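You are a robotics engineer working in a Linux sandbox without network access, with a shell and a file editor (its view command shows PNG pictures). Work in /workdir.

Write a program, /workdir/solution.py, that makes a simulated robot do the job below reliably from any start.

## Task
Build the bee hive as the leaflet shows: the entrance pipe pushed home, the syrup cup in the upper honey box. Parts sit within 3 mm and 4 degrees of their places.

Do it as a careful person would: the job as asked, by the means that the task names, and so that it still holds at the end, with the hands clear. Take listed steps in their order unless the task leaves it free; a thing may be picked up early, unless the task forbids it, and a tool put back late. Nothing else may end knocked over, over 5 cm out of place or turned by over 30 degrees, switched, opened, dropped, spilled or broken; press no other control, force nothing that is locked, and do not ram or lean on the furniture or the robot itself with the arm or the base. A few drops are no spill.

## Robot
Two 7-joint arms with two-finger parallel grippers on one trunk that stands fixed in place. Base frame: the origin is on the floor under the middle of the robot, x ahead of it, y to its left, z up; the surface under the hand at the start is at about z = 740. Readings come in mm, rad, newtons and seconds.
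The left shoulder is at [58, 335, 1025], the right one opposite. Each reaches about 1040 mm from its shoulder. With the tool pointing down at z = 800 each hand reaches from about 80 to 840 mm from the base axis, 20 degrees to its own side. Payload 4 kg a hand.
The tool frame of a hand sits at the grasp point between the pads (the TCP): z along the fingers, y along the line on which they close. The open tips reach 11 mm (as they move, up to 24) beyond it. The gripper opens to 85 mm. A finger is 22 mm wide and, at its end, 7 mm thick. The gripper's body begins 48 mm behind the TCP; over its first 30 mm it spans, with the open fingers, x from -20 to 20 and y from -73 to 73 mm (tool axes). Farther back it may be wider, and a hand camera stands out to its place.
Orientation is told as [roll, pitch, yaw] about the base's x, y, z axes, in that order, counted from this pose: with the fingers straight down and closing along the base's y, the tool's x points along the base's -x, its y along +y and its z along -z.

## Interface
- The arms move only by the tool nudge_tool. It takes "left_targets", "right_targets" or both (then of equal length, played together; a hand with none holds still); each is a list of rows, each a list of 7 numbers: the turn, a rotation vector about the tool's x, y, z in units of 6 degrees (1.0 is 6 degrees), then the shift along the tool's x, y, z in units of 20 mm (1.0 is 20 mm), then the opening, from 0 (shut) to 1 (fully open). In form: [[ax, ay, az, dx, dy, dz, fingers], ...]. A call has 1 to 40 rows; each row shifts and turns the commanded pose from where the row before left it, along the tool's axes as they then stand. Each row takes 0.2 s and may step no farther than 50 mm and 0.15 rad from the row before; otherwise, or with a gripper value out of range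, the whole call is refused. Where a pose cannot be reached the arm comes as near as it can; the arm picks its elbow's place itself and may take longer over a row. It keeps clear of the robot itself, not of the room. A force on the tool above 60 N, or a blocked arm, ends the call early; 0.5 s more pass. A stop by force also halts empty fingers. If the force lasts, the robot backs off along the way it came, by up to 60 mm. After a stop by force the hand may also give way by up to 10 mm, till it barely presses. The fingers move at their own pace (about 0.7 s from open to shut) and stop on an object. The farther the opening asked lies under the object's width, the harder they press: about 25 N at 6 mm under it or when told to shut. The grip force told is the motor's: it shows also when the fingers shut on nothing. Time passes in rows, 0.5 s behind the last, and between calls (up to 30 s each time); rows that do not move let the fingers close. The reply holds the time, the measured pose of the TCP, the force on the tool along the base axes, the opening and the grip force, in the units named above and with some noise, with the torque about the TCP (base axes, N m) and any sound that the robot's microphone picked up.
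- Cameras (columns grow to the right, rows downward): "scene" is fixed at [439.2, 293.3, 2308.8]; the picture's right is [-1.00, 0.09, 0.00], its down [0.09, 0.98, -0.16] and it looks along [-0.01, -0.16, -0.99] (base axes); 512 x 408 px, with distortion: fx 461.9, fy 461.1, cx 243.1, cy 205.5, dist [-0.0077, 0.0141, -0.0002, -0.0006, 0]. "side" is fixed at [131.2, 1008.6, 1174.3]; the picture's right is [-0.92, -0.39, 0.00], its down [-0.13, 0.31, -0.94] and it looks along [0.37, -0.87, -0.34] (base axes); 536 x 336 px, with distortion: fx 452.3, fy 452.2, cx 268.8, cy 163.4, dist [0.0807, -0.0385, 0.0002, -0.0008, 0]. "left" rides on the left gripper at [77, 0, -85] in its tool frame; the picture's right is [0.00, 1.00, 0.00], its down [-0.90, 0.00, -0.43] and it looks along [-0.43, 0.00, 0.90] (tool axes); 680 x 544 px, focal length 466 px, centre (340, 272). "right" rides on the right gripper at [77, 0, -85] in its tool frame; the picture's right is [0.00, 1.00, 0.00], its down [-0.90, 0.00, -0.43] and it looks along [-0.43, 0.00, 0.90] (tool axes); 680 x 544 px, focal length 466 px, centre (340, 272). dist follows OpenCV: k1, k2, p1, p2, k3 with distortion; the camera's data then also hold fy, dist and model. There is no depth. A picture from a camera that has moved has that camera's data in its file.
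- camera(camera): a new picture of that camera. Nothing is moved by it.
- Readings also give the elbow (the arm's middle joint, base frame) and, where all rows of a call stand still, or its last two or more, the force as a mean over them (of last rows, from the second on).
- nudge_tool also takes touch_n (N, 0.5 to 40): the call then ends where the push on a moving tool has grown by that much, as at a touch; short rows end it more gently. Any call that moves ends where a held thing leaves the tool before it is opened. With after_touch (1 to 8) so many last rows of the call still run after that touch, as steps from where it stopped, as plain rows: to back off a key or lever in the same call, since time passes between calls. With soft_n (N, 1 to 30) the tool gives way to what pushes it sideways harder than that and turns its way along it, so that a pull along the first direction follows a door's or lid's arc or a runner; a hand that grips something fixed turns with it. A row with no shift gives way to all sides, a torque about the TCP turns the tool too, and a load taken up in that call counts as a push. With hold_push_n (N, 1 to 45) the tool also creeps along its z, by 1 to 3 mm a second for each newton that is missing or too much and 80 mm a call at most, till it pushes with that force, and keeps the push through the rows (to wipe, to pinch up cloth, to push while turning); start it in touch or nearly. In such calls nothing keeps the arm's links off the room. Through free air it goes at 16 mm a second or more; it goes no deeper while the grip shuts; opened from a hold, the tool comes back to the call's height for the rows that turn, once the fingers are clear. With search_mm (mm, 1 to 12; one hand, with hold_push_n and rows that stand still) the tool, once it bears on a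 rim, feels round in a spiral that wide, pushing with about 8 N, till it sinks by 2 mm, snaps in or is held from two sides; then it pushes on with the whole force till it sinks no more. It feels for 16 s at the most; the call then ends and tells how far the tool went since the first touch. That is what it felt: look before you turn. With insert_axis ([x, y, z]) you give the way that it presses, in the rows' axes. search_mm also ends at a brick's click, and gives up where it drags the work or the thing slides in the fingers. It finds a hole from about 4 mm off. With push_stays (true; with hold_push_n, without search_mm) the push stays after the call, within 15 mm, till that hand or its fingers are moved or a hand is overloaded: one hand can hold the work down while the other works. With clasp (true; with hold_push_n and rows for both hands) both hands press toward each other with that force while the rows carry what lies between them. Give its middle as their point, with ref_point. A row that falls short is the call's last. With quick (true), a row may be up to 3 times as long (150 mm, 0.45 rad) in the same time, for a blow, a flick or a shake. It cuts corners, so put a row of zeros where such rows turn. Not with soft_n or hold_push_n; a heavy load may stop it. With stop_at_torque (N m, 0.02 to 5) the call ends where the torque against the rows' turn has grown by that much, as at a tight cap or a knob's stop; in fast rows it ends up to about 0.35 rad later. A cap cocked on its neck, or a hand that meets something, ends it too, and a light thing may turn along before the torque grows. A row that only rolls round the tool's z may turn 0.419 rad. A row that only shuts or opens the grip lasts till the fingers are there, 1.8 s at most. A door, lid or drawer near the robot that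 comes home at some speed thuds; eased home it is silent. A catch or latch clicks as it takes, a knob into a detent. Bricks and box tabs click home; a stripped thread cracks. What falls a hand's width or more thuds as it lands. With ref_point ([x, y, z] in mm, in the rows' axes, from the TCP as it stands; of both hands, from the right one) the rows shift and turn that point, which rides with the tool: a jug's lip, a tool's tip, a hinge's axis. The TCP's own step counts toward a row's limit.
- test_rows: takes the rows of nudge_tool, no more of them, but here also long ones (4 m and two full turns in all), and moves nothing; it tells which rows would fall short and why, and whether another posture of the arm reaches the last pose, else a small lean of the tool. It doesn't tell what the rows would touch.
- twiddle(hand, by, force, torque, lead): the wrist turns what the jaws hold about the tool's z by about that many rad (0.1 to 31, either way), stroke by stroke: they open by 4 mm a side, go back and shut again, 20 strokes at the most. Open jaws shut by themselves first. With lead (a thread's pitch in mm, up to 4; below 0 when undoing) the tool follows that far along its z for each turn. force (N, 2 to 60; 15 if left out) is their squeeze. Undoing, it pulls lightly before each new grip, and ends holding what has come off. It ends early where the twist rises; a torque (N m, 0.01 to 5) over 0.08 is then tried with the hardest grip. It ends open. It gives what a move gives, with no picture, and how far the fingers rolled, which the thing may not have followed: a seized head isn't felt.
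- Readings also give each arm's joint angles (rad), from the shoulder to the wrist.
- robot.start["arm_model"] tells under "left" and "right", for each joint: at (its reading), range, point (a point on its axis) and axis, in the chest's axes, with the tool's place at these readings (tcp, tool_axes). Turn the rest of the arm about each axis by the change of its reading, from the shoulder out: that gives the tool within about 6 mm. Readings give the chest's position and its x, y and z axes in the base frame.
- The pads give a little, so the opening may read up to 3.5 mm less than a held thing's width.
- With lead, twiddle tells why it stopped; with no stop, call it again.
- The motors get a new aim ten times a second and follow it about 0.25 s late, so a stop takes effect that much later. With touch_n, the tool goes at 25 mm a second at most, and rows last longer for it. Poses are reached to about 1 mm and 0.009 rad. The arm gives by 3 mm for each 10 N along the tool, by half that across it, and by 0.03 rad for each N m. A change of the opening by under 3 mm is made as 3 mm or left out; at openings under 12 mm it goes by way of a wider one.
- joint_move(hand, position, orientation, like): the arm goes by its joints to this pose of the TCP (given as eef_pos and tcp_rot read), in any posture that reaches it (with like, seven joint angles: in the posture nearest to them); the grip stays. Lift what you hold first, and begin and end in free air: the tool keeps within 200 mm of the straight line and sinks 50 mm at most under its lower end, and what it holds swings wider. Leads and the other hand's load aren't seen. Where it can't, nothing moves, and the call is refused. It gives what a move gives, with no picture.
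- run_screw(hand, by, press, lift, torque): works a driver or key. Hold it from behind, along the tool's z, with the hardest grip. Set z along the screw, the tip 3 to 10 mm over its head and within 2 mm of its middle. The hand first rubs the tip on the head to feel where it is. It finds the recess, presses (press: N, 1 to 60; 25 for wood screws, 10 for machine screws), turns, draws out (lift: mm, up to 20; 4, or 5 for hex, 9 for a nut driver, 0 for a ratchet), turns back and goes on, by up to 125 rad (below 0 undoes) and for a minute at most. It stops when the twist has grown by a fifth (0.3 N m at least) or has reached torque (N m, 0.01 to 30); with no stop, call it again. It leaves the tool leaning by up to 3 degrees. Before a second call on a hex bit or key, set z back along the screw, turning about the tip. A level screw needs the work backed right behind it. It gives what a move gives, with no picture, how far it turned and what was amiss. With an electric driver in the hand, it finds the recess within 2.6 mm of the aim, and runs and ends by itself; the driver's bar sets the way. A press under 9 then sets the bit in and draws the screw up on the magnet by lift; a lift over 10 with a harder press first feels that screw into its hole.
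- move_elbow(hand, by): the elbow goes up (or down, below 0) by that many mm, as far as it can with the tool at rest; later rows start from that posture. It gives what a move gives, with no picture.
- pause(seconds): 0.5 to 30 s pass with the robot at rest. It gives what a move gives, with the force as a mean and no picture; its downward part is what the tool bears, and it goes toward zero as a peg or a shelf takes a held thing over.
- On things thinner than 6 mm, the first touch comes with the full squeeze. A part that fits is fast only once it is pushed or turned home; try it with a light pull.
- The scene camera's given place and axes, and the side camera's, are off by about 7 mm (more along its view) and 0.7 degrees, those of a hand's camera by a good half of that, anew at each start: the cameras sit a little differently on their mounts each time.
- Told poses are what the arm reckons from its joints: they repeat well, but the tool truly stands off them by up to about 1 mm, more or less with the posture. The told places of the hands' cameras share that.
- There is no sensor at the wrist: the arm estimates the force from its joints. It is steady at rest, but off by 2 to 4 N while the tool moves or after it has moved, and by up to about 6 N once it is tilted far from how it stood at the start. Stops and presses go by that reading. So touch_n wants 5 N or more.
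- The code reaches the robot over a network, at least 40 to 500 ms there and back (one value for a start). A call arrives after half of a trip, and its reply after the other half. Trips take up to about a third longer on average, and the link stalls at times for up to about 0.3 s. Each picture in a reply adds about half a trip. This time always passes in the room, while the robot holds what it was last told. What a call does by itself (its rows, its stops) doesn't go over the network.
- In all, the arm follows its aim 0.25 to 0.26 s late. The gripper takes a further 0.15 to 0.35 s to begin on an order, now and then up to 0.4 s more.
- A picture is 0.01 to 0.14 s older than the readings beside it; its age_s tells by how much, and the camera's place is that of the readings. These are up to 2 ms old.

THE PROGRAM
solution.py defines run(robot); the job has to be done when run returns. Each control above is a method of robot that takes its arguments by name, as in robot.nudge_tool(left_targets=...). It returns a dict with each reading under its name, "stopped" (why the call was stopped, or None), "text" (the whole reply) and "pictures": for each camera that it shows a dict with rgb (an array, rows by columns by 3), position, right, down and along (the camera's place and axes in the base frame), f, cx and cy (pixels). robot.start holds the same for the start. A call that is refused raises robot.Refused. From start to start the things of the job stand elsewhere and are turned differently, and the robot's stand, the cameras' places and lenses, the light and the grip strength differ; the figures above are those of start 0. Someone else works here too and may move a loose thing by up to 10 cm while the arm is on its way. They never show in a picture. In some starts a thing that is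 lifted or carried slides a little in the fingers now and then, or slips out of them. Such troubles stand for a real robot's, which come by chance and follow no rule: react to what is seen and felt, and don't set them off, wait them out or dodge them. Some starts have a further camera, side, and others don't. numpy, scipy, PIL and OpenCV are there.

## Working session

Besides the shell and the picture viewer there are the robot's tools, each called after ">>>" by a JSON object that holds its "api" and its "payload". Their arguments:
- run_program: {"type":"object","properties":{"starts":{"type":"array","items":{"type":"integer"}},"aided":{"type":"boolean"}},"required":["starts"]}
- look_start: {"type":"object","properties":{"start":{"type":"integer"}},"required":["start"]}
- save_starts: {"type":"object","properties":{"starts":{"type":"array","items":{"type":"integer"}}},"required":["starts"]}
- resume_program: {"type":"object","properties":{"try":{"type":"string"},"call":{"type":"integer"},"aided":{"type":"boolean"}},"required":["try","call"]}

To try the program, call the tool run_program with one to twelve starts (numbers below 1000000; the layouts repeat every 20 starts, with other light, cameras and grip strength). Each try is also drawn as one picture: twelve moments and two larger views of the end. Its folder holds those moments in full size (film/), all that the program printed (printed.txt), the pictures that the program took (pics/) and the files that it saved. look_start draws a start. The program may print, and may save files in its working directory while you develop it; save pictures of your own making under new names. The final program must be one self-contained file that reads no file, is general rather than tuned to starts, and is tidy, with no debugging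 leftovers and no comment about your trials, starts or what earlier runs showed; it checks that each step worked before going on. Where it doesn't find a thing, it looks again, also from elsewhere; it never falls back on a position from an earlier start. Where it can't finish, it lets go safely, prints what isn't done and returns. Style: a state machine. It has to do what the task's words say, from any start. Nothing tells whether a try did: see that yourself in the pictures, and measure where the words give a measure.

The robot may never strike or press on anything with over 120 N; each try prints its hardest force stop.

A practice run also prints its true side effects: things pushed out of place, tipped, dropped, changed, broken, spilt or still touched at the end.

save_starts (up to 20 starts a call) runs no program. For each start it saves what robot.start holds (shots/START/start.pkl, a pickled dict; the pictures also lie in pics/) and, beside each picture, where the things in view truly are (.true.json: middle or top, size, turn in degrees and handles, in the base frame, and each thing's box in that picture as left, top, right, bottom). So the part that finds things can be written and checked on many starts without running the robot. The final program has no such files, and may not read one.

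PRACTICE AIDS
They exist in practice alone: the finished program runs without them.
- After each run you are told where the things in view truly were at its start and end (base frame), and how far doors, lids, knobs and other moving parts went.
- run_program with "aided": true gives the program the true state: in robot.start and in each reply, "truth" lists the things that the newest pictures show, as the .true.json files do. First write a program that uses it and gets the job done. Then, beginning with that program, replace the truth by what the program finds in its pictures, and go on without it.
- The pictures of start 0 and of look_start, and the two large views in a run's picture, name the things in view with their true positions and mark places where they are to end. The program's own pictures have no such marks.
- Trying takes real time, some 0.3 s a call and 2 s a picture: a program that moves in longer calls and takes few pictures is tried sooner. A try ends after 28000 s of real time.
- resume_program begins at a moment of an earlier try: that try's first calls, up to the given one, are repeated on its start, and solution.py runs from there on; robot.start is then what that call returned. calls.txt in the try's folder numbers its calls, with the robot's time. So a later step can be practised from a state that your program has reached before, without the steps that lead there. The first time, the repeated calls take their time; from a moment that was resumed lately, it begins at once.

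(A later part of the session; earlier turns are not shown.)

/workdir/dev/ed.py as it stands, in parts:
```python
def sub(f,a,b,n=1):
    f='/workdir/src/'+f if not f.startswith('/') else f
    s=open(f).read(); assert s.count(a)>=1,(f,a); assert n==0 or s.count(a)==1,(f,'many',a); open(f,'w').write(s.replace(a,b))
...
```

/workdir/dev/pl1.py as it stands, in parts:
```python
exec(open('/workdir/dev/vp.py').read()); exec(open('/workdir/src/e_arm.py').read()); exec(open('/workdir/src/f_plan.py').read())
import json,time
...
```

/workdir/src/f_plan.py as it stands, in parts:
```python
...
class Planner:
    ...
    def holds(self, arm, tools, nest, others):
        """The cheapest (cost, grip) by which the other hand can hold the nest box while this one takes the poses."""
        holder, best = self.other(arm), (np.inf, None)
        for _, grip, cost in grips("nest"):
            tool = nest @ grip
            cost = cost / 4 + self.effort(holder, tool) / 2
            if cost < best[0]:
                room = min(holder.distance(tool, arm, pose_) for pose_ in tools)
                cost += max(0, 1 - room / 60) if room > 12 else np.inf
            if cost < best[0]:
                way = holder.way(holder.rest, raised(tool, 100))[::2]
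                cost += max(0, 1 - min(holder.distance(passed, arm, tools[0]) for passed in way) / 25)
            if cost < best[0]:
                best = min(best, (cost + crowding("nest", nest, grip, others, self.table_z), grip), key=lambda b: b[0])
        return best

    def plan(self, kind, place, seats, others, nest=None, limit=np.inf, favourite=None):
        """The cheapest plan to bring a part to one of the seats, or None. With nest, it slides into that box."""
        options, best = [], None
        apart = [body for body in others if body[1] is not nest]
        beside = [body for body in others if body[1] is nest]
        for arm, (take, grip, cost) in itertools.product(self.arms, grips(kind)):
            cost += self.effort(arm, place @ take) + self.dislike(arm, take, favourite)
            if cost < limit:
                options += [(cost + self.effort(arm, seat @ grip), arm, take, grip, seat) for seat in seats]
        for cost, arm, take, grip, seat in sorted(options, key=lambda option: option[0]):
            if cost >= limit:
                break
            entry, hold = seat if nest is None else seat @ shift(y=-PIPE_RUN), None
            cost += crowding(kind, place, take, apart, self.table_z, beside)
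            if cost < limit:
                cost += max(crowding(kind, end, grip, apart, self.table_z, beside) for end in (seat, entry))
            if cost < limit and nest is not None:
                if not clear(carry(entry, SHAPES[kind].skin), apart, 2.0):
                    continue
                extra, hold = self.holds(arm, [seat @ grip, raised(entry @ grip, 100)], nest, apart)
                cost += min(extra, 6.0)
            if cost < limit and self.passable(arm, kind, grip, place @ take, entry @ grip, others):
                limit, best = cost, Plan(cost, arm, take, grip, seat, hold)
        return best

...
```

```bash
cd /workdir && cat src/g_build.py
```

```text
# ---------------------------------------------------------------- the job

STEPS = ("floor", "nest", "pipe", "brood", "honey", "honey", "cup", "cover", "roof")
NAMES = {"floor": "hive floor", "nest": "nest box", "pipe": "entrance pipe", "brood": "brood box",
         "honey": "honey box", "cup": "syrup cup", "cover": "inner cover", "roof": "roof"}
STOREY = {"floor": 22.0, "nest": 49.7, "brood": 39.7, "honey": 31.7, "cover": 3.1}
PIPE_HOME = shift(0, -76.1, 11.5)
PIPE_NECK = shift(0, 10.85, 11.85)          # where the pipe leaves its head
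PIPE_DROOP = 4 * DEG                        # the play in the hole lets the head sink by that much
PIPE_PUSHES = 5
SETBACKS_PER_STEP = 7

# Views of the left half of the table, mirrored for the right: x and y looked at, heading and lean in degrees.
FIRST_SWEEP = ((560, 520, 90, 10), (560, 300, 90, 10), (560, 80, 90, 10), (760, 100, 0, 30), (760, 440, 0, 30),
               (520, 420, -90, 0), (400, 150, -30, 10))
SECOND_SWEEP = ((380, 560, 60, 10), (640, 680, 45, 25), (900, 520, 10, 35), (880, 240, -10, 35), (660, 240, -45, 15),
                (560, -20, -40, 15), (320, 300, -90, 0), (300, 0, -70, 10))


class Builder:
    """The state machine. Each state is a method that returns the next state, or raises Setback."""

    def __init__(self, robot):
        reading = dict(robot.start)
        self.refused = robot.Refused
        self.arms = [Arm(robot, reading, name) for name in HANDS]
        self.table_z, self.planner = TABLE_Z, None
        self.built, self.loose, self.leaflet = [], [], []
        self.part = self.plan = None        # the part in work and the plan for it
        self.held = None                    # its pose in the tool frame while it is in the hand
        self.origin = None                  # where it was taken from
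        self.keep_clear = None              # the points that a part which is in the way has to leave free
        self.final = True                   # whether the plan takes it to the hive or to a stopover
        self.setbacks = self.pushes = 0     # setbacks in this step, and pushes of the pipe so far
        self.pipe_home = False

    def run(self):
        state = self.survey
        while state:
            DBG.state(self, state)  #dbg
            try:
                state = state()
            except (Setback, self.refused) as trouble:
                print(f"Setback: {trouble}")
                self.setbacks += 1
                state = self.recover if self.setbacks <= SETBACKS_PER_STEP else self.give_up

    # ------------------------------------------------------------ states

    def survey(self):
        """Finds all parts and the leaflet, and calibrates the hand cameras on them."""
        for arm in self.arms:
            arm.unwind()
        views = self.sweep(FIRST_SWEEP)
        parts = recognise(views, STEPS, self.table_z)
        if len(parts) < len(STEPS):
            views += self.sweep(SECOND_SWEEP)
            parts = recognise(views, STEPS, self.table_z)
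        if not any(part.kind == "floor" for part in parts):
            raise Setback("the hive floor is not to be seen")
        for _ in range(2):
            mounts, self.table_z = calibrate(parts, views, self.table_z)
        for arm, mount in zip(self.arms, mounts):
            arm.mount = mount
        for part in parts:
            part.place[2, 3] = self.table_z
        self.built = [part for part in parts if part.kind == "floor"]
        self.loose = [part for part in parts if part.kind != "floor"]
        self.leaflet = find_leaflet(views, self.table_z)
        self.planner = Planner(self.arms, self.table_z, np.vstack([carry(p.place, p.shape.skin) for p in parts]))
        return self.choose

    def choose(self):
        """Picks the next part of the leaflet and a plan for it."""
        if not self.to_do():
            return self.finish
        kind = self.to_do()[0]
        for part in [part for part in self.loose if not part.sure]:
            self.sight(self.nearest_arm(part.middle()), part, needed=part is self.part)
        if self.part is None or self.part.kind != kind:
            if sum(part.kind == kind for part in self.loose) < self.to_do().count(kind):
                self.loose += recognise(self.sweep(FIRST_SWEEP + SECOND_SWEEP), [kind], self.table_z, self.things())
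            choices = [part for part in self.loose if part.kind == kind]
            if not choices:
                raise Setback(f"no {NAMES[kind]} is to be seen")
            self.part = min(choices, key=lambda part: norm(part.middle() - self.built[0].middle()))
        return self.inspect if self.make_plan() else self.make_room

    def make_room(self):
        """Turns from a part that no grip serves to a neighbour that is in the way, to carry that off."""
        hindered, self.keep_clear = self.part, np.array([self.part.middle(), self.seats()[0][:3, 3]])
        gaps = {part: gap_to(self.keep_clear, part.kind, part.place) for part in self.loose}
        for self.part in sorted(self.loose, key=gaps.get):
            if self.part.kind != hindered.kind and gaps[self.part] < ELBOW_ROOM and self.make_plan():
                print(f"The {NAMES[self.part.kind]} is in the way of the {NAMES[hindered.kind]}.")
                self.setbacks += 1
                return self.inspect
        self.part = hindered
        raise Setback(f"no grip reaches the {NAMES[hindered.kind]} and its place")

    def inspect(self):
        """Measures the hive and the part with the hand that is to do the work."""
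        plan, before = self.plan, (self.carrier().place, self.part.place)
        self.send_to_rest(self.planner.other(plan.arm))
        if not self.in_entrance():
            if self.final:
                self.sight(plan.arm, self.carrier(), plan.seat @ plan.grip)
            self.sight(plan.arm, self.part, self.part.place @ plan.take)
        changes = map(step_between, before, (self.carrier().place, self.part.place))
        if any(norm(step[:3]) > 12 or norm(step[3:]) > 0.15 for step in changes) \
                or not all(part.sure for part in self.loose):
            return self.choose
        plan.arm.straighten()
        if not self.make_plan(plan.arm):
            return self.choose
        return self.pick if self.plan.arm is plan.arm else self.inspect

    def pick(self):
        """Takes the part, and looks whether it hangs in the hand as it should."""
        arm, part = self.plan.arm, self.part
        self.take_hold(arm, part, self.plan.take)
        self.origin = part.place
        along_pads = step_between(part.place @ self.plan.take, arm.tool()) * (1, 0, 1, 0, 1, 0)
        self.held = inverse(nudged(self.plan.grip, along_pads))
        if self.final and self.in_entrance():
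            return self.brace
        arm.go(raised(arm.aim, 20), pitch=7.0)
        arm.go(raised(arm.aim, 30), pitch=15.0)
        self.examine(arm)
        pads = carry(inverse(self.held), finger_reach(arm.gap()) * Z)
        if GRIPS[part.kind].top - pads[2] < 7:
            raise Setback(f"the {NAMES[part.kind]} has slid too far in the fingers")
        return self.bring

    def bring(self):
        """Carries the part to just over its place, and checks both."""
        arm = self.plan.arm
        self.travel(arm, self.tool_for(raised(self.entry(), HOVER)))
        if self.final and self.part.kind == "pipe":
            return self.brace
        with contextlib.suppress(*[] if self.final else [Setback]):
            self.examine(arm, self.final)
        return self.set_down if self.final else self.put_down

    def put_down(self):
        """Lowers the part until it rests on the table."""
        arm = self.plan.arm
        self.check_grip(arm)
        arm.creep(*self.tools_over(self.seat(), 25, 10, -3), touch=10)
        if self.height_left() > 20:
            raise Setback(f"the {NAMES[self.part.kind]} meets something on its way down")
        return self.release

    def set_down(self):
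        """Lowers the part until it bears on its seat, over the pegs or into the ring."""
        arm, stacked = self.plan.arm, self.part.kind != "cup"
        for attempt in range(3):
            if attempt:
                arm.go(self.tool_for(raised(self.seat(), HOVER)), pitch=10.0)
                self.examine(arm, True)
            heights = (32, 23, 18, 7) if stacked else (25, 15, 10)
            stopped = arm.creep(*self.tools_over(self.seat(), *heights))
            DBG.aligned(self)  #dbg
            if not stopped and self.height_left() < heights[-1] + 2:
                seat = shift(*self.toward_axis()) @ self.seat() if stacked else self.seat()
                if stacked:
                    arm.creep(*self.tools_over(seat, 4, 1.5))
                arm.creep(*self.tools_over(seat, -4), touch=20 if stacked else 10, learn=False)
            self.check_grip(arm)
            if attempt and 2.5 < self.height_left() < 16:
                arm.play([arm.aim], hold_push_n=10, search_mm=3, insert_axis=(-Z @ arm.aim[:3, :3]).tolist())
            DBG.log("left", round(self.height_left(), 1), "F", arm.force().round(0), "aside", self.toward_axis().round(1))  #dbg
            if self.height_left() < 2.5:
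                return self.release
        raise Setback(f"the {NAMES[self.part.kind]} does not go down onto its place")

    def brace(self):
        """Holds the nest box down by a wall with the other hand, so that the hive cannot slide."""
        if self.plan.hold is not None:
            holder = self.planner.other(self.plan.arm)
            self.take_hold(holder, self.carrier(), self.plan.hold)
            holder.move(raised(holder.aim, -2))
        return self.push_home

    def push_home(self):
        """Slides the pipe into the entrance, feeling round for the hole where its tip meets the wall."""
        arm = self.plan.arm
        if not self.in_entrance():
            self.examine(arm, True)
            if arm.creep(*self.tools_over(self.entry(), 12, 0)):
                raise Setback("the way before the entrance is blocked")
            self.examine(arm, True)
            DBG.spoil(self)  #dbg
        measured = self.held
        for x, z in ((0, 0), (0, 3), (0, -3), (3, 0), (-3, 0), (2, 5), (-2, -5)):
            if not self.in_entrance():
                self.held = measured @ shift(x=x, z=z)
                arm.creep(*self.tools_over(self.entry(), 0, 0))
                DBG.aligned(self)  #dbg
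            if self.slide_in(arm):
                self.pushes += 1
                self.let_go(self.planner.other(arm))
                arm.move(shift(*1.5 * self.seat()[:3, 1]) @ arm.aim)
                return self.release
            arm.go(self.tool_for(self.entry()), pitch=4.0)
        self.held = measured
        raise Setback("the pipe does not enter its hole")

    def release(self):
        """Takes the load off the hand, opens it and draws it off upward."""
        arm = self.plan.arm
        self.part.place = self.seat() if self.final else self.on_table(arm.tool() @ self.held)
        if not self.in_entrance():
            arm.move(nudged(arm.tool(), arm.bias))
        self.let_go(arm)
        if self.final:
            return self.verify_pipe if self.part.kind == "pipe" else self.verify
        self.part.sure = False
        return self.choose

    def verify(self):
        """Looks whether the part sits where the leaflet shows it."""
        arm, part, cup = self.plan.arm, self.part, self.part.kind == "cup"
        limits = (2.5, 2.5, 3, 0.07, 0.07, np.inf) if cup else (4.5, 4.5, 3, 0.04, 0.04, 0.05)
        for attempt in range(2):
            view = self.look_at(arm, part, self.seat() @ self.plan.grip, 170 if cup else 250, again=attempt > 0)
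            if cup:
                self.refine(view, self.carrier())
            fit = self.fit(view, part, self.seat(), np.array([3, 3, 1.5 if cup else 3, 0.03, 0.03, 0.04]),
                           level_search(5, 2 * DEG))
            miss = step_between(self.seat(), fit.place)
            DBG.log("verify", DBG.fmt(miss), round(fit.presence, 2), fit.count, DBG.true(part.kind, fit.place))  #dbg
            if fit.presence > 0.5 and (np.abs(miss) < limits).all():
                break
        else:
            raise Setback(f"the {NAMES[part.kind]} does not sit right")
        self.refine(view, part)
        part.place = levelled(part.place)
        print(f"The {NAMES[part.kind]} is in place.")
        self.note_built()
        if cup or "pipe" in self.to_do():
            return self.choose
        self.part = next(part for part in self.built if part.kind == "pipe")
        self.built.remove(self.part)
        self.loose.append(self.part)
        self.part.place = self.seats()[0]
        return self.verify_pipe

    def verify_pipe(self):
        """Gauges the pipe in the entrance, and has it pushed again unless it is home and square."""
        first, nest = self.carrier().kind == "nest", self.built[1]
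        arm = self.plan.arm if first else self.nearest_arm(carry(nest.place, -300 * Y))
        for attempt in range(2 if first else 1):
            view = self.look_at(arm, self.part, distance=170, again=attempt > 0)
            located = self.refine(view, nest)
            fit, miss = self.gauge_pipe(view)
            DBG.log("verify", DBG.fmt(miss), round(fit.presence, 2), fit.count, DBG.true("pipe", fit.place))  #dbg
            if located and first:
                self.gauge_floor(view)
            if located and fit.presence > 0.5 and fit.count > 50:
                out, roll = -miss[1], abs(miss[4])
                self.pipe_home = out < 2.7 and roll < 8.5 * DEG
                good = self.pipe_home and not (first and out > 1.9 and self.pushes < 3)
                self.part.place = self.seats()[0] @ shift(y=-out)
                if not good and self.pushes < PIPE_PUSHES and self.make_plan():
                    return self.inspect
                break
        else:
            if first:
                self.part.place = self.on_table(self.entry())
                raise Setback("the entrance pipe is not to be seen in its hole")
        if first and self.pipe_home:
            print("The entrance pipe is home.")
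        self.note_built()
        return self.choose

    def recover(self):
        """Frees the hands, setting down what is still held, and starts the step anew."""
        if self.planner is None:
            return self.survey
        if self.plan:
            arm = self.plan.arm
            self.planner.failed.append((arm, self.plan.take))
            self.let_go(self.planner.other(arm))
            if self.held is not None and self.gripping(arm, self.part) and not self.in_entrance():
                return self.put_aside
            if self.held is not None and not self.in_entrance():
                self.part.place = self.on_table(arm.tool() @ self.held)
            self.let_go(arm)
        if self.part and self.in_entrance():
            if self.setbacks < 3:
                return self.verify_pipe
            self.note_built()
        elif self.part:
< truncated lines 295-430 >
... views = []
        for arm in self.arms:
            self.send_to_rest(self.arms[arm is self.arms[0]])
            arm.set_fingers(OPEN)
            own = []
            for x, y, heading, lean in spots:
                goal = viewing_pose((x, arm.side * y, self.table_z + 20), 440, arm.side * heading * DEG, lean * DEG)
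                self.travel(arm, goal)
                own.append(arm.look())
                DBG.save(own[-1], "sweep")  #dbg
            if arm.table_tint is None:
                arm.table_tint = np.median([view.table_tint for view in own], axis=0)
            for view in own:
                view.table_tint = arm.table_tint
            self.send_to_rest(arm)
            views += own
        return views

    def look_at(self, arm, part, like=None, distance=250, again=False):
        """A picture of the part from a clear, easy pose; again asks for another side than the last time."""
        other, like = self.planner.other(arm), arm.aim if like is None else like
        target, others = part.middle() + HEIGHT[part.kind] / 2 * Z, self.bodies(part)
        options, outline = [], carry(part.place, part.shape.skin[::6]) + Z
        from_front = part is self.part and self.in_entrance()
        for k, lean, more in itertools.product(range(16), np.arange(-20 * from_front, 51, 10) * DEG, (0, 70, 140)):
            tool = viewing_pose(target, distance + more, split(like)[0] + k * np.pi / 8, lean)
            turned = angle_between(tool, like)
            frontal = unit(target - carry(tool, CAMERA_AT)) @ part.place[:3, 1]
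            options.append((2 * self.planner.effort(arm, tool, 0) + 0.4 * abs(turned - 1.2 * again) + lean ** 2
                            + more / 100 + 4 * from_front * max(0, 0.55 - frontal), tool))
        limit, best = np.inf, None
        for cost, tool in sorted(options, key=lambda option: option[0]):
            if cost >= limit:
                break
            cost += 3 * hidden(outline, carry(tool, CAMERA_AT), others).mean()
            if cost < limit and clear(carry(tool, hand_skin(OPEN)), self.bodies(), 22.0) \
                    and arm.distance(tool, other, other.rest) > 25:
                limit, best = cost, tool
        if best is None:
            raise Setback(f"the {arm.name} hand cannot get a view of the {NAMES[part.kind]}")
        self.send_to_rest(other)
        self.travel(arm, best, OPEN)
        view = arm.look()
        DBG.save(view, "at_" + part.kind)  #dbg
        return view

    def fit(self, view, part, start, spread, search):
        others = self.bodies(part)
        if self.held is not None and part is not self.part:
            others.append((self.part.shape, self.plan.arm.tool() @ self.held))
        search = search[:2] if part.kind == "cup" and self.held is None else search
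        return rate(view, part.kind, fit_shape(view, part.shape, start, spread, search, others), others)

    def move_to(self, part, place):
        """Notes a part's new pose; the hive moves as one."""
        change = levelled(place) @ inverse(part.place)
        for member in self.built if part in self.built else ():
            member.place = levelled(change @ member.place)
        if part not in self.built:
            part.place, part.sure = place, True

    def gauge_pipe(self, view):
        """Fits the pipe in the entrance; returns the fit and its step from home, taken at the pipe's neck."""
        home, axes = self.seats()[0] @ PIPE_NECK, steps_about(PIPE_NECK)
        spread = np.array([1, 3, 0.6, 0.02, 0.1, 0.03])[:, None] * axes
        starts = [home @ shift(y=-out) @ turn(PIPE_DROOP * X) @ turn(roll * Y) @ inverse(PIPE_NECK)
                  for out in (2, 10, 18) for roll in (0, -0.2, 0.2)]
        fit = max((self.fit(view, self.part, start, spread, np.array([[2], [5], [0.1]]) * axes[[0, 1, 4]])
                   for start in starts), key=lambda fit: fit.presence)
        return fit, step_between(home, fit.place @ PIPE_NECK)

    def gauge_floor(self, view):
        """Notes where the floor lies under the nest box, which the pipe has pushed to the back of the pegs' play."""
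        floor, nest = self.built[:2]
        fit = self.fit(view, floor, floor.place, np.array([1.5, 1.5, 0.05, 3e-4, 3e-4, 0.02]), level_search(3, DEG))
        aside = step_between(nest.place, fit.place)[0] * (fit.support > 0.5 and fit.count > 25)
        floor.place = nest.place @ shift(np.clip(0.75 * aside, -1, 1), -0.4, -STOREY["floor"])

    def refine(self, view, part, reach=10.0, least=60):
        """Fits a part near where it is believed to be; returns whether it is there."""
        small = part.kind in ("cup", "pipe")
        if part is self.part and self.in_entrance():
            fit, miss = self.gauge_pipe(view)
            fit.place = self.seats()[0] @ shift(*miss[:2])
        else:
            spread = np.array([5, 5, 0.4 if small else 1.5, 0.003, 0.003, 0.1])
            turn_range = reach * (1.2 if small else 0.4) * DEG
            fit = self.fit(view, part, part.place, spread, level_search(reach, turn_range))
            if fit.presence < 0.65:
                wider = self.fit(view, part, part.place, spread, level_search(reach + 15, turn_range))
                fit = wider if wider.presence > fit.presence + 0.1 else fit
        DBG.fitted(self, part, fit)  #dbg
        if fit.presence < 0.5 or fit.count < (least / 2 if small else least):
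            return False
        self.move_to(part, fit.place)
        return True

    def sight(self, arm, part, like=None, needed=True):
        """Measures a part from close by, searching for it if it is not where it was."""
        for attempt in range(4):
            view = self.look_at(arm, part, like, again=attempt == 2)
            if self.refine(view, part):
                if part in self.loose:
                    others = self.bodies(part)
                    part.place = max(twins(part.kind, part.place), key=lambda twin: peg_evidence(
                        view, part.shape, twin, others) + 1.5 * (angle_between(twin, part.place) < 0.1))
                return self.glance(view, part)
            if not self.search(part, [view]) and attempt:
                wide = [self.look_at(arm, part, distance=420, again=k > 0) for k in range(2)]
                if not self.search(part, wide) and not self.search(part, self.sweep(FIRST_SWEEP + SECOND_SWEEP)):
                    break
            if self.planner.effort(arm, tool_pose(part.middle() + 150 * Z, 0, 0.5)) > 3:
                arm = self.nearest_arm(part.middle())
        part.sure = True
        if needed:
            raise Setback(f"the {NAMES[part.kind]} is not to be found")

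    def search(self, part, views):
        """Looks through the pictures for a part that was moved or dropped; returns whether it is there."""
        together = self.built if part in self.built else [part]
        known = [thing for thing in self.built + self.loose if thing not in together and thing.sure]
        found = recognise(views, [part.kind], part.place[2, 3] if part in self.built else self.table_z, known)
        DBG.log("search", part.kind, [(f.place[:3, 3].round(), round(f.worth, 2)) for f in found])  #dbg
        if found:
            self.move_to(part, found[0].place)
        return bool(found)

    def glance(self, view, sighted):
        """Notes which other loose parts in the picture are no longer where they were."""
        for part in self.loose:
            if part is not sighted and share_shown(view, part.kind, part.place, self.bodies(part)) > 0.75:
                fit = self.fit(view, part, part.place, FLAT_SPREAD, level_search(10, 4 * DEG))
                part.sure = fit.presence > 0.42
                if not part.sure: DBG.log("unsure", part.kind, round(fit.support, 2), round(fit.quality, 2))  #dbg

    def examine(self, arm, with_hive=False):
        """Measures how the part hangs in the hand, and checks that the hive is still below it."""
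        self.check_grip(arm)
        other = self.planner.other(arm)
        view, part = arm.look([other.fingers()]), self.part
        DBG.save(view, "held_" + part.kind)  #dbg
        start = arm.tool() @ self.held
        axes = steps_about(inverse(start) @ tool_pose(carry(arm.tool(), 15 * Z), split(arm.tool())[0]))
        twist = 0.1 * (part.kind == "cover")        # it can turn about its round knob
        sunk, slid = (0.3, 0.3, 4, 0.006, 0.05, 0.006 + twist), (4, 1, 5, 0.03, 0.06, 0.03 + twist)
        trials = ((sunk, (1, 1, 4, 0, 0.04, 0), [0]), (sunk, (1, 0, 4, 0, 0.12, twist), [0, 6, 12, 18]),
                  (slid, (3, 3, 4, 0, 0, 0.03), [0]), (slid, (10, 0, 6, 0, 0.2, 2 * twist), [0, 8, 16]))
        best, found = None, -1
        for spread, ranges, depths in trials:
            if found < 0.62:
                spread, search = np.array([spread, ranges])[..., None] * axes
                fit = max((self.fit(view, part, raised(start, -depth), spread, search[search.any(1)])
                           for depth in depths), key=lambda fit: fit.support)
                if max(fit.support, fit.tag_support[PLAIN]) > found + 0.1:
                    best, found = fit, max(fit.support, fit.tag_support[PLAIN])
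        DBG.inhand(self, best)  #dbg
        if found < 0.42:
            raise Setback(f"the {NAMES[part.kind]} does not hang in the hand as it should")
        self.held = inverse(arm.tool()) @ best.place
        if with_hive:
            carrier = self.carrier()
            fit = self.fit(view, carrier, carrier.place, np.array([2, 2, 1, 0.003, 0.003, 0.02]),
                           level_search(3, 0.02))
            DBG.fitted(self, carrier, fit)  #dbg
            if fit.count > 25 and fit.support < 0.3:
                raise Setback("the hive is not where it was")
            if part.kind in ("cup", "pipe") and fit.support > 0.55 and fit.count > 90:
                self.move_to(carrier, fit.place)

    # ------------------------------------------------------------ moving

    def travel(self, arm, goal, opening=None):
        """Goes to the goal over everything on the table, with the fingers at the opening from half way up."""
        carrying = self.held is not None and arm is self.plan.arm
        if not carrying:
            arm.straighten()
        skin = hand_skin(max(arm.gap(), opening or 0))
        if carrying:
            skin = np.vstack([skin, carry(self.held, self.part.shape.skin)])
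        lowest = self.table_z + (80 if self.planner else 285)
        other, route, room = self.arms[arm is self.arms[0]], None, -np.inf
        detours = [[shift(*offset) @ end] for offset in 140 * circle(Z, 1, 8)[0] + 70 * Z for end in (goal, arm.aim)]
        for detour in [[]] + detours:
            if room < 30 and all(arm.strain(corner) < 1 for corner in detour):
                poses = arm.route([arm.aim, *detour, goal], skin, self.bodies(), lowest)
                rooms = np.sort([arm.distance(tool, other, other.tool()) for tool in poses])
                if rooms[:3].mean() > room + 2:
                    route, room = poses, rooms[:3].mean()
                    if detour: DBG.log("detour", round(room))  #dbg
        if opening is not None and opening != arm.opening:
            if route[0][2, 3] > arm.aim[2, 3] + 1:
                arm.go(route[0])
            arm.opening = float(opening)
        arm.go(*route, pitch=25.0 if carrying else 40.0)

    def send_to_rest(self, arm):
        if norm(step_between(arm.aim, arm.rest)) > 6:
            try:
                self.travel(arm, arm.rest)
            except Setback:
                arm.unwind()

    def gripping(self, arm, part):
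        return arm.opening < GRIPS[part.kind].width and abs(arm.gap() - GRIPS[part.kind].width) < 5

    def check_grip(self, arm):
        if not self.gripping(arm, self.part):
            raise Setback(f"the {NAMES[self.part.kind]} has left the hand")

    def take_hold(self, arm, part, grip):
        """Comes down on the part, after a last look from just above it, and closes the fingers."""
        self.travel(arm, raised(part.place @ grip, HOVER), opening_for(part.kind))
        view = arm.look([self.planner.other(arm).fingers()])
        DBG.save(view, "over_" + part.kind)  #dbg
        if not self.refine(view, part, 4.0, 40):
            raise Setback(f"the {NAMES[part.kind]} is not where it was")
        goal = part.place @ grip
        if arm.creep(raised(goal, 28), raised(goal, 12), goal) and (arm.tool() - goal)[2, 3] > 3:
            raise Setback(f"the fingers met something on their way to the {NAMES[part.kind]}")
        arm.set_fingers(max(0, GRIPS[part.kind].width - 12))
        arm.play([arm.aim])
        DBG.log("gap", arm.gap(), "F", arm.force().round(0), DBG.fmt(step_between(part.place @ grip, arm.tool())))  #dbg
        if not self.gripping(arm, part):
            raise Setback(f"the fingers did not close on the {NAMES[part.kind]}")

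    def let_go(self, arm):
        """Opens a hand that is low or shut, and lifts it clear."""
        if self.held is not None and arm is self.plan.arm:
            self.held, opening = None, opening_for(self.part.kind)
        elif arm.opening < GRIPS["nest"].width:
            opening = opening_for("nest")
            arm.move(arm.tool())
        else:
            return
        arm.set_fingers(opening)
        arm.go(raised(arm.aim, 30), pitch=8.0)

    def slide_in(self, arm):
        """Pushes the pipe along its hole in small steps, and eases off again; returns whether it is inside."""
        holder, seat = self.planner.other(arm), self.seat()
        anchor, axis, free_force = inverse(holder.tool()) @ seat, seat[:3, 1], arm.force()
        along = np.concatenate([axis @ arm.aim[:3, :3], np.zeros(3)])
        braced, begun = self.plan.hold is not None, self.in_entrance()
        goal = arm.tool() if begun else self.tool_for(self.entry())
        for _ in range(25):
            goal = shift(*(2 if begun else 3) * axis) @ goal
            stopped = arm.move(nudged(goal, arm.bias), pitch=1.5)
            self.check_grip(arm)
            home = holder.tool() @ anchor if braced else seat
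            out, push = -step_between(home, arm.tool() @ self.held)[1], (free_force - arm.force()) @ axis
            miss = step_between(arm.tool(), goal)
            if out > 25:
                arm.bias = arm.bias + 0.6 * (miss - (miss @ along) * along)
            DBG.log(f"<{out:.1f} {push:.0f}N {DBG.fmt(step_between(home, arm.tool() @ self.held)[[0, 2]])}>", end="")  #dbg
            limit = 7 if out > 18 else 40 if out > 4 else 20 if braced and begun else 9
            if stopped or push > limit or out < (-3 if braced else -1) or norm((home - seat)[:3, 3]) > 3 + limit / 3:
                break
        arm.bias = arm.bias - (arm.bias @ along) * along
        arm.move(nudged(arm.tool(), arm.bias), pitch=2.0)
        self.move_to(self.built[1], (holder.tool() @ anchor if braced else seat) @ inverse(PIPE_HOME))
        return out < 18


def run(robot):
    Builder(robot).run()
```

```bash
cd /workdir && sed -n 290,432p src/g_build.py; cat dev/pl2.py; cat build.py
```

```text
        if self.part and self.in_entrance():
            if self.setbacks < 3:
                return self.verify_pipe
            self.note_built()
        elif self.part:
            self.part.sure = False
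        return self.choose

    def put_aside(self):
        """Carries the part in the hand to a free place on the table."""
        arm, others, kind = self.plan.arm, self.bodies(self.part), self.part.kind
        self.final, below = False, self.on_table(arm.tool() @ self.held)
        if self.planner.vacant(kind, below, others, 3.0) or norm(below - self.origin) < 5:
            self.plan = self.plan._replace(seat=below)
            return self.put_down
        spots = itertools.islice(self.planner.free_places(kind, others, self.origin[:2, 3]), 6)
        costs = [(self.planner.effort(arm, spot @ self.plan.grip) + norm(spot - self.origin) / 300
                  + crowding(kind, spot, self.plan.grip, others, self.table_z), spot)
                 for places in spots for spot in places]
        cost, spot = min(costs, key=lambda entry: entry[0], default=(np.inf, None))
        self.plan = self.plan._replace(seat=spot if np.isfinite(cost) else self.origin)
        return self.bring

    def give_up(self):
        """Lowers what is held until it rests, lets go, and tells what is not done."""
        print("Not done: " + ", ".join(NAMES[kind] for kind in self.to_do()) + ".")
        for arm in self.arms:
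            with contextlib.suppress(Setback, self.refused):
                if self.held is not None and arm is self.plan.arm and not self.in_entrance():
                    self.travel(arm, self.tool_for(raised(self.origin, HOVER)))
            with contextlib.suppress(Setback, self.refused):
                if self.held is not None and arm is self.plan.arm and not self.in_entrance():
                    arm.creep(raised(arm.aim, self.table_z - (arm.aim @ self.held)[2, 3]), touch=10)
                self.let_go(arm)
                self.send_to_rest(arm)
        return None

    def finish(self):
        for arm in self.arms:
            self.send_to_rest(arm)
        print("The hive is built." if self.pipe_home else "Not done: the entrance pipe is not quite home.")
        return None

    # ------------------------------------------------------------ what is where

    def things(self):
        return self.built + self.loose + self.leaflet

    def to_do(self):
        steps = list(STEPS)
        for part in self.built:
            steps.remove(part.kind)
        return steps

    def note_built(self):
        self.loose.remove(self.part)
        self.built.append(self.part)
        self.part, self.setbacks, self.planner.failed = None, 0, []
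        DBG.errors(self)  #dbg

    def bodies(self, without=None):
        in_hand = self.part if self.held is not None else None
        return bodies_of(thing for thing in self.things() if thing is not without and thing is not in_hand)

    def carrier(self):
        """The top storey of the hive so far."""
        return next(part for part in reversed(self.built) if part.kind not in ("cup", "pipe"))

    def toward_axis(self):
        """A small level shift that spends the pegs' play on bringing the hive back over the floor's middle."""
        way = (self.built[0].place - self.carrier().place)[:2, 3]
        outward = unit((self.seat()[:3, 3] - self.plan.arm.shoulder)[:2])       # a hand that presses down slides out
        return way * 1.8 / max(norm(way), 1.8) - 0.35 * outward

    def seats(self):
        carrier, kind = self.carrier(), self.part.kind
        if kind == "pipe":
            return [self.built[1].place @ PIPE_HOME]
        count = {"cup": 16, "roof": 2}.get(kind, 1)
        height = PLATE if kind == "cup" else STOREY[carrier.kind]
        return [carrier.place @ upright(0, 0, height, 2 * np.pi * k / count) for k in range(count)]

    def seat(self):
        """Where the plan takes the part, by the newest measure of the hive."""
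        if not self.final:
            return self.plan.seat
        return min(self.seats(), key=lambda seat: angle_between(seat, self.plan.seat))

    def entry(self):
        return self.seat() @ shift(y=-PIPE_RUN) if self.final and self.part.kind == "pipe" else self.seat()

    def in_entrance(self):
        if self.part.kind != "pipe":
            return False
        place = self.part.place if self.held is None else self.plan.arm.tool() @ self.held
        x, y, z = step_between(self.seats()[0], place)[:3]
        return abs(x) < 4 and abs(z) < 5 and -19 < y < 5

    def on_table(self, place):
        return upright(*place[:2, 3], self.table_z, yaw_of(place))

    def tool_for(self, place):
        return place @ inverse(self.held)

    def tools_over(self, place, *heights):
        return [self.tool_for(raised(place, height)) for height in heights]

    def height_left(self):
        return (self.plan.arm.tool() @ self.held)[2, 3] - self.seat()[2, 3]

    def nearest_arm(self, point):
        return min(self.arms, key=lambda arm: norm(arm.shoulder - point))

    def make_plan(self, arm=None):
        """Plans the part's way, by a stopover where no single grip serves well; returns whether there is one."""
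        kind, others, planner = self.part.kind, self.bodies(self.part), self.planner
        for _ in range(6):
            if kind != self.to_do()[0]:
                plan, direct = planner.removal(kind, self.part.place, others, self.keep_clear, arm), None
            elif self.in_entrance():
                firm = self.carrier().kind == "nest" and step_between(self.part.place, self.seats()[0])[1] > 3
                plan = direct = planner.push(self.seats()[0], others, self.built[1].place, firm, arm)
            else:
                task = (kind, self.part.place, self.seats(), others, self.built[1].place if kind == "pipe" else None)
                plan = direct = planner.plan(*task, favourite=arm)
                if plan is None or plan.cost > 3:
                    plan = planner.stopover(*task, limit=plan.cost - 1 if plan else np.inf, favourite=arm) or plan
            if plan is None:
                return False
            self.plan, self.final = plan, plan is direct
            DBG.log("plan", kind, plan.arm.name, round(plan.cost, 2), self.final, np.round(split(plan.take)[1] / DEG), plan.hold is not None)  #dbg
            if plan.arm is not arm or planner.confirmed(plan, self.part.place, self.entry()):
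                break
            planner.failed += [(plan.arm, plan.take)] * 4
        return True

    # ------------------------------------------------------------ looking

    def sweep(self, spots):
        """Pictures of the whole table from high up."""
        views = []
        for arm in self.arms:
            self.send_to_rest(self.arms[arm is self.arms[0]])
import sys,pickle,glob,json,time,os
src=''.join(open(f).read() for f in sorted(glob.glob('/workdir/src/*.py')))
exec(''.join(l for l in src.splitlines(True) if not l.rstrip().endswith('#dbg')))
KIND={'hive floor':'floor','nest box':'nest','brood box':'brood','honey box':'honey','syrup cup':'cup','inner cover':'cover','hive roof':'roof','entrance pipe':'pipe'}
def true_pose(t):
    k=KIND[t['name']]; T=upright(t['centre'][0],t['centre'][1],740,t['yaw']*DEG)
    return k,T@shift(0,{'floor':17.5,'pipe':-12.5}.get(k,0),0)
def layout(s):
    st=pickle.load(open(f'/workdir/shots/{s}/start.pkl','rb')); seen={}
    for f in glob.glob(f'/workdir/shots/{s}/pics/*.true.json'):
        for t in json.load(open(f))['things']: seen[(t['name'],tuple(t['centre']))]=t
    return st,[Part(*true_pose(t)) for t in seen.values() if t['name'] in KIND],[Part('leaflet',upright(*t['centre'][:2],740,t['yaw']*DEG)@shift(y=-96.5)) for t in seen.values() if 'leaflet' in t['name']]
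class R: Refused=KeyError
def sim(s,seed):
    rng=np.random.default_rng(seed*100+s); st,parts,leaf=layout(s); r=R(); r.start=st
    if len(parts)<9: return
    b=Builder(r); b.built=[p for p in parts if p.kind=='floor']; b.loose=[p for p in parts if p.kind!='floor']; b.leaflet=leaf
    b.planner=Planner(b.arms,740,np.vstack([carry(p.place,p.shape.skin) for p in parts])); b.sight=lambda *a,**k:None
    def jog(p):
        for _ in range(200):
            a=rng.uniform(0,6.3); T=shift(*rng.uniform(50,100)*np.array([np.cos(a),np.sin(a)]))@p.place@turn(rng.normal(0,.3)*Z)
            pts=carry(T,p.shape.skin)
            if np.isinf(surface(pts,b.bodies(p),3.0)).all() and T[0,3]>270 and all(gap_to(q.middle()[None],p.kind,T)>15 and np.isinf(surface(q.middle()[None],[(p.shape,T)],25)).all() for q in parts if q is not p): p.place=T; return
    if seed: jog(b.loose[rng.integers(8)])
    msg=f'{s}/{seed}: '; t0=time.process_time(); n=0; done=set()
    while b.to_do() and n<16:
        n+=1; k=b.to_do()[0]
        if seed and k in('pipe','cup','roof') and k not in done: done.add(k); jog([p for p in b.loose if p.kind==k][0])
        try:
            nx=b.choose()
            if nx==b.make_room: msg+='ROOM:'; nx()
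        except Setback as e: msg+=f'FAIL {k} {b.part.place[:2,3].round()} {yaw_of(b.part.place)/DEG:.0f}'; break
        msg+=f'{b.part.kind[:2]}{b.plan.cost:.1f}'+('' if b.final else '>')+('!' if b.final and k=='pipe' and b.plan.hold is None else '')+' '
        b.part.place=b.seat()
        if b.final: b.note_built()
    print(msg,f'[{time.process_time()-t0:.0f}s]',flush=True)
_p=print
def print(*a,**k):
    if 'flush' in k: _p(*a,**k)
if __name__=='__main__':
    for seed in map(int,sys.argv[1:]):
        for s in range(20): sim(s,seed)
import sys,glob
s=''.join(open(f).read() for f in sorted(glob.glob('/workdir/src/*.py')))
if len(sys.argv)>1 and sys.argv[1]=='final':
    s=''.join(l for l in s.splitlines(True) if not l.rstrip().endswith('#dbg'))
else:
    s+=open('/workdir/dev/dbg.py').read()+''.join(a+'\n' for a in sys.argv[1:])
open('/workdir/solution.py','w').write(s); compile(s,'solution.py','exec'); print(len(s.splitlines()),'lines')
```

```bash
cd /workdir && cat src/e_arm.py; cat dev/ed.py
```

```text
# ---------------------------------------------------------------- arms

DOWN = turn(np.pi * Y)
OPEN = 85.0
UPPER_ARM, FOREARM, WRIST_TO_TCP = 420.8, 314.3, 309.5
CAMERA_AT, SIGHT = np.array([77.0, 0, -85.0]), np.array([-np.sin(16 * DEG), 0, np.cos(16 * DEG)])


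class Setback(Exception):
    """A step did not go as planned."""


def tool_pose(position, heading, lean=0.0):
    """A tool that points down with its camera toward heading, its wrist leaning away from the camera."""
    return upright(*position, heading + np.pi) @ turn(lean * Y) @ DOWN


def viewing_pose(target, distance, heading, lean):
    """A tool pose that has the target in the part of the picture that the fingers leave free."""
    return tool_pose(target, heading, lean) @ shift(*-(CAMERA_AT + distance * SIGHT))


def raised(matrix, height):
    return shift(z=height) @ matrix


def split(tool):
    """The tool's orientation as the camera's heading and a swing out of the vertical."""
    level = tool @ inverse(DOWN)
    heading = yaw_of(level) + np.pi
    return heading, Rotation.from_matrix((turn((np.pi - heading) * Z) @ level)[:3, :3]).as_rotvec()


def between(start, end, pitch=40.0, long_way=False):
    """Tool poses from start (left out) to end, along a straight line."""
    (heading, swing), (end_heading, end_swing) = split(start), split(end)
    roll = wrap(end_heading - heading)
    roll -= 2 * np.pi * np.sign(roll) * long_way
    first, last = start[:3, 3], end[:3, 3]
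    count = int(np.ceil(max(norm(last - first) / pitch, (abs(roll) + norm(end_swing - swing)) / 0.13, 1)))
    return [upright(*(first + k * (last - first)), heading + k * roll + np.pi)
            @ turn(swing + k * (end_swing - swing)) @ DOWN for k in np.arange(1, count + 1) / count]


def hand_skin(opening):
    return np.vstack([finger_shape(round(opening)).skin, WRIST.skin])


class Arm:
    """One arm with its gripper and hand camera. aim is the pose that it was last told to take."""

    def __init__(self, robot, reading, name):
        self.robot, self.reading, self.name, self.side = robot, reading, name, 1 if name == "left" else -1
        chest = pose(reading["chest position"], np.array(reading["chest axes"]).T)
        self.shoulder = carry(chest, reading["arm_model"][name]["point"][1])
        self.aim, self.opening, self.bias = self.tool(), OPEN, np.zeros(6)
        self.mount, self.table_tint = np.zeros(6), None
        self.rest = tool_pose((330, self.side * 430, TABLE_Z + 350), self.side * 20 * DEG)

    def call(self, control, **arguments):
        reply = getattr(self.robot, control)(**arguments)
        self.reading.update(reply)
        DBG.reply(self, control, reply)  #dbg
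        return reply

    def tool(self):
        rotation = Rotation.from_euler("xyz", self.reading[self.name + "_tcp_rot"]).as_matrix()
        return pose(self.reading[self.name + "_eef_pos"], rotation) @ DOWN

    def gap(self):
        return float(self.reading[self.name + "_finger_gap"])

    def force(self):
        return np.array(self.reading[self.name + "_force"], float)

    def fingers(self):
        return finger_shape(int(np.clip(round(self.gap()), 0, OPEN))), self.tool()

    def look(self, hiders=()):
        picture = self.call("camera", camera=self.name)["pictures"][self.name]
        return View(picture, self.name, self.mount, [self.fingers(), *hiders], self.table_tint)

    def posture(self, tool):
        """The elbow, the wrist, the wrist's bend and its roll with the elbow up and a little outward."""
        wrist = tool[:3, 3] - WRIST_TO_TCP * tool[:3, 2]
        span, along = norm(wrist - self.shoulder), unit(wrist - self.shoulder)
        up = unit(Z - along[2] * along)
        out = 0.96 * up + 0.28 * self.side * unit(np.array([-along[1], along[0], 0]))
        ahead = np.clip((UPPER_ARM ** 2 - FOREARM ** 2 + span ** 2) / (2 * span), -UPPER_ARM, UPPER_ARM)
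        elbow = self.shoulder + ahead * along + np.sqrt(UPPER_ARM ** 2 - ahead ** 2) * out
        forearm = unit(wrist - elbow) @ tool[:3, :3]
        return elbow, wrist, np.arccos(forearm[2]), np.arctan2(forearm[1], forearm[0])

    def strain(self, tool):
        """How near the pose brings the arm to its limits: 0 is easy, over 1 is out of reach."""
        _, wrist, bend, roll = self.posture(tool)
        span = norm(wrist - self.shoulder)
        return max(0, (span - 640) / 80, (360 - span) / 80, (bend - 1.7) / 0.25, (0.55 - bend) / 0.3,
                   (abs(roll) - 2.2) / 0.6)

    def balls(self, tool):
        """Middles and radii of balls that cover the hand and the forearm."""
        elbow, wrist, _, _ = self.posture(tool)
        hand = carry(tool, [(0, 0, 0), (0, 35, -50), (0, -35, -50), (70, 0, -95)])
        links = np.vstack([np.linspace(carry(tool, -95 * Z), wrist, 6), np.linspace(wrist, elbow, 7)])
        return np.vstack([hand, links]), np.array([32, 40, 40, 42] + [50] * len(links))

    def distance(self, tool, other, other_tool):
        """The room between this arm and the other one."""
        (mine, my_radii), (theirs, their_radii) = self.balls(tool), other.balls(other_tool)
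        return (np.linalg.norm(mine[:, None] - theirs, axis=-1) - my_radii[:, None] - their_radii).min()

    def way(self, start, end, pitch=40.0):
        """Poses from start to end, rolling the way round that keeps the wrist off its stop."""
        poses = between(start, end, pitch)
        if len(poses) > 3 and np.abs(np.unwrap([self.posture(tool)[3] for tool in [start] + poses])).max() > np.pi:
            return between(start, end, pitch, long_way=True)
        return poses

    def route(self, corners, skin, bodies, lowest):
        """Poses that go up, along the corners and down, keeping the skin (tool frame) over bodies and lowest."""
        poses, heights = corners[:1], []
        for start, end in zip(corners, corners[1:]):
            poses += self.way(start, end, 25.0)
        for tool in poses:
            points = carry(tool, skin)
            needed = np.maximum(surface(points, bodies, 18.0) + 20, lowest)
            heights.append(tool[2, 3] + max(0, (needed - points[:, 2]).max()))
        inner = np.array(heights)
        inner[1:-1] = ndimage.maximum_filter1d(inner, 3)[1:-1]
        steps = np.abs(np.arange(len(poses))[:, None] - np.arange(len(poses)))
        heights = np.maximum((inner - 25.0 * steps).max(1), np.minimum(np.maximum.accumulate(inner),
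                                                                       np.maximum.accumulate(inner[::-1])[::-1]))
        return [raised(tool, height - tool[2, 3]) for tool, height in zip(poses, heights)] + corners[-1:]

    def rows(self, poses):
        return [[*map(float, step[3:] / (6 * DEG)), *map(float, step[:3] / 20), self.opening / OPEN]
                for step in map(step_between, [self.aim] + poses[:-1], poses)]

    def play(self, poses, **options):
        """Runs through the poses and comes to rest; returns why the arm stopped early, or None."""
        poses = poses + poses[-1:]
        for first in range(0, len(poses), 40):
            batch = poses[first:first + 40]
            stopped = self.call("nudge_tool", **{self.name + "_targets": self.rows(batch)}, **options)["stopped"]
            self.aim = self.tool() if stopped or "hold_push_n" in options else batch[-1]
            if stopped:
                return stopped
        return None

    def move(self, *waypoints, pitch=40.0, **options):
        poses = [self.aim]
        for waypoint in waypoints:
            if norm(step_between(poses[-1], waypoint)) > 1e-3:
                poses += between(poses[-1], waypoint, pitch)
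        return self.play(poses[1:] or poses, **options)

    def go(self, *waypoints, pitch=40.0):
        """Moves through free air and makes sure that the hand arrived."""
        for points in (waypoints, waypoints[-1:]):
            stopped = self.move(*points, pitch=pitch)
            if stopped:
                raise Setback(f"the {self.name} hand was stopped: {stopped}")
            self.bias, miss = np.zeros(6), step_between(self.tool(), self.aim)
            if norm(miss[:3]) < 5 and norm(miss[3:]) < 0.03:
                return
            self.aim = self.tool()
        DBG.log(self.reading["text"].split("elbow")[1 + (self.side < 0)][:300], self.reading[self.name + "_joint angles"])  #dbg
        raise Setback(f"the {self.name} hand falls short of its place")

    def creep(self, *goals, touch=12, learn=True):
        """Moves slowly from goal to goal, learning how far the arm stands off its aim; returns whether it touched."""
        for goal in goals:
            if self.move(nudged(goal, self.bias), pitch=4.0, touch_n=touch):
                return True
            if learn:
                self.bias = self.bias + 0.7 * step_between(self.tool(), goal)
        return False

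    def set_fingers(self, opening):
        if opening != self.opening:
            self.opening = float(opening)
            self.play([self.aim])

    def straighten(self):
        """Unwinds the arm if its shoulder has swung over backward, where the first joint soon meets its stop."""
        first, second = self.reading[self.name + "_joint angles"][:2]
        if second < -0.5 or abs(first) > 2:
            DBG.log("straighten", self.name, first, second)  #dbg
            self.unwind()

    def unwind(self):
        """Rises and goes to the place of rest by the joints, into the posture with the elbow up."""
        self.move(raised(self.aim, max(0, self.rest[2, 3] - self.aim[2, 3])))
        _, wrist, bend, roll = self.posture(self.rest)
        bearing = np.arctan2(*(wrist - self.shoulder)[1::-1])
        angles = Rotation.from_matrix((self.rest @ inverse(DOWN))[:3, :3]).as_euler("xyz")
        self.call("joint_move", hand=self.name, position=self.rest[:3, 3].tolist(), orientation=angles.tolist(),
                  like=[float(q) for q in (-self.side * bearing - 0.2, 0.3, -0.3, 1.6, 0.1, bend, -self.side * roll)])
        self.aim = self.tool()


def sub(f,a,b,n=1):
    f='/workdir/src/'+f if not f.startswith('/') else f
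    s=open(f).read(); assert s.count(a)>=1,(f,a); assert n==0 or s.count(a)==1,(f,'many',a); open(f,'w').write(s.replace(a,b))
def cut(f,start,end,new):
    f='/workdir/src/'+f; s=open(f).read(); assert s.count(start)==1,(f,start,s.count(start)); i=s.index(start); j=s.index(end,i+1) if end else len(s); open(f,'w').write(s[:i]+new+s[j:])
```

```bash
cd /workdir && export OMP_NUM_THREADS=1 && python3 - <<'E'
exec(open('dev/ed.py').read())
sub('f_plan.py',"cost += min(extra, 6.0)","cost += min(extra, 2.5)")
sub('f_plan.py',"if room > 12 else np.inf","if room > 8 else np.inf")
E
timeout 550 python3 dev/pl2.py 0
```

```text
0/0: ne0.2 pi0.6 br0.1 ho0.2 ho0.0 cu0.3 co0.0 ro0.0  [6s]
1/0: ne0.0 pi1.8> pi1.7 br0.6 ho0.2 ho0.1 cu0.4 co0.2 ro0.3  [14s]
2/0: ne0.0 pi0.4 br0.0 ho0.0 ho0.1 cu0.5 co0.0 ro0.0  [10s]
3/0: ne0.0 pi4.2> pi0.7 br0.0 ho0.0 ho0.1 cu0.4 co0.0 ro0.1  [18s]
4/0: ne0.2 pi1.5 br0.4 ho0.2 ho0.3 cu0.4 co0.1 ro1.0  [5s]
5/0: ne0.1 pi0.6 br0.5 ho0.8 ho0.3 cu0.4 co0.3> co0.1 ro0.5  [6s]
6/0: ne0.2 pi0.6 br0.3 ho0.5 ho0.2 cu0.4 co0.2 ro0.3  [3s]
7/0: ne0.1 pi1.4 br0.2 ho0.0 ho0.1 cu0.3 co0.1 ro0.5  [7s]
8/0: ne0.2 pi2.5 br0.0 ho0.2 ho0.0 cu0.4 co0.1 ro0.0  [6s]
9/0: ne0.1 pi3.3> pi0.4 br0.0 ho0.2 ho0.1 cu0.3 co0.0 ro0.0  [22s]
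10/0: ne0.1 pi0.5 br0.3 ho0.0 ho0.2 cu0.4 co0.1 ro1.5  [4s]
11/0: ne0.0 pi3.1! br0.0 ho0.1 ho0.0 cu0.3 co0.0 ro0.0  [21s]
12/0: ne0.1 pi1.7 br0.1 ho0.0 ho0.0 cu0.5 co0.0 ro0.1  [3s]
13/0: ne0.1 pi2.6 br0.2 ho0.1 ho0.2 cu0.4 co0.0 ro0.0  [7s]
14/0: ne0.3 pi2.4 br0.4 ho0.2 ho0.4 cu0.5 co0.6 ro0.8  [3s]
15/0: ne0.1 pi1.0 br0.0 ho0.1 ho0.2 cu0.5 co0.1 ro0.0  [3s]
16/0: ne0.6 pi2.9! br1.7 ho0.4> ho0.4 ho0.7 cu1.5 co0.8 ro0.6  [3s]
17/0: ne0.2 pi1.1 br0.0 ho0.1 ho0.1 cu0.3 co0.0 ro0.0  [12s]
18/0: ne0.4 pi1.1> pi1.0 br0.1 ho0.6 ho0.2 cu0.5 co0.5 ro1.2  [7s]
19/0: ne0.0 pi0.4 br0.2 ho0.1 ho0.0 cu0.3 co0.0 ro0.1  [7s]
```

```bash
cd /workdir && python3 build.py
```

```text
1874 lines
```

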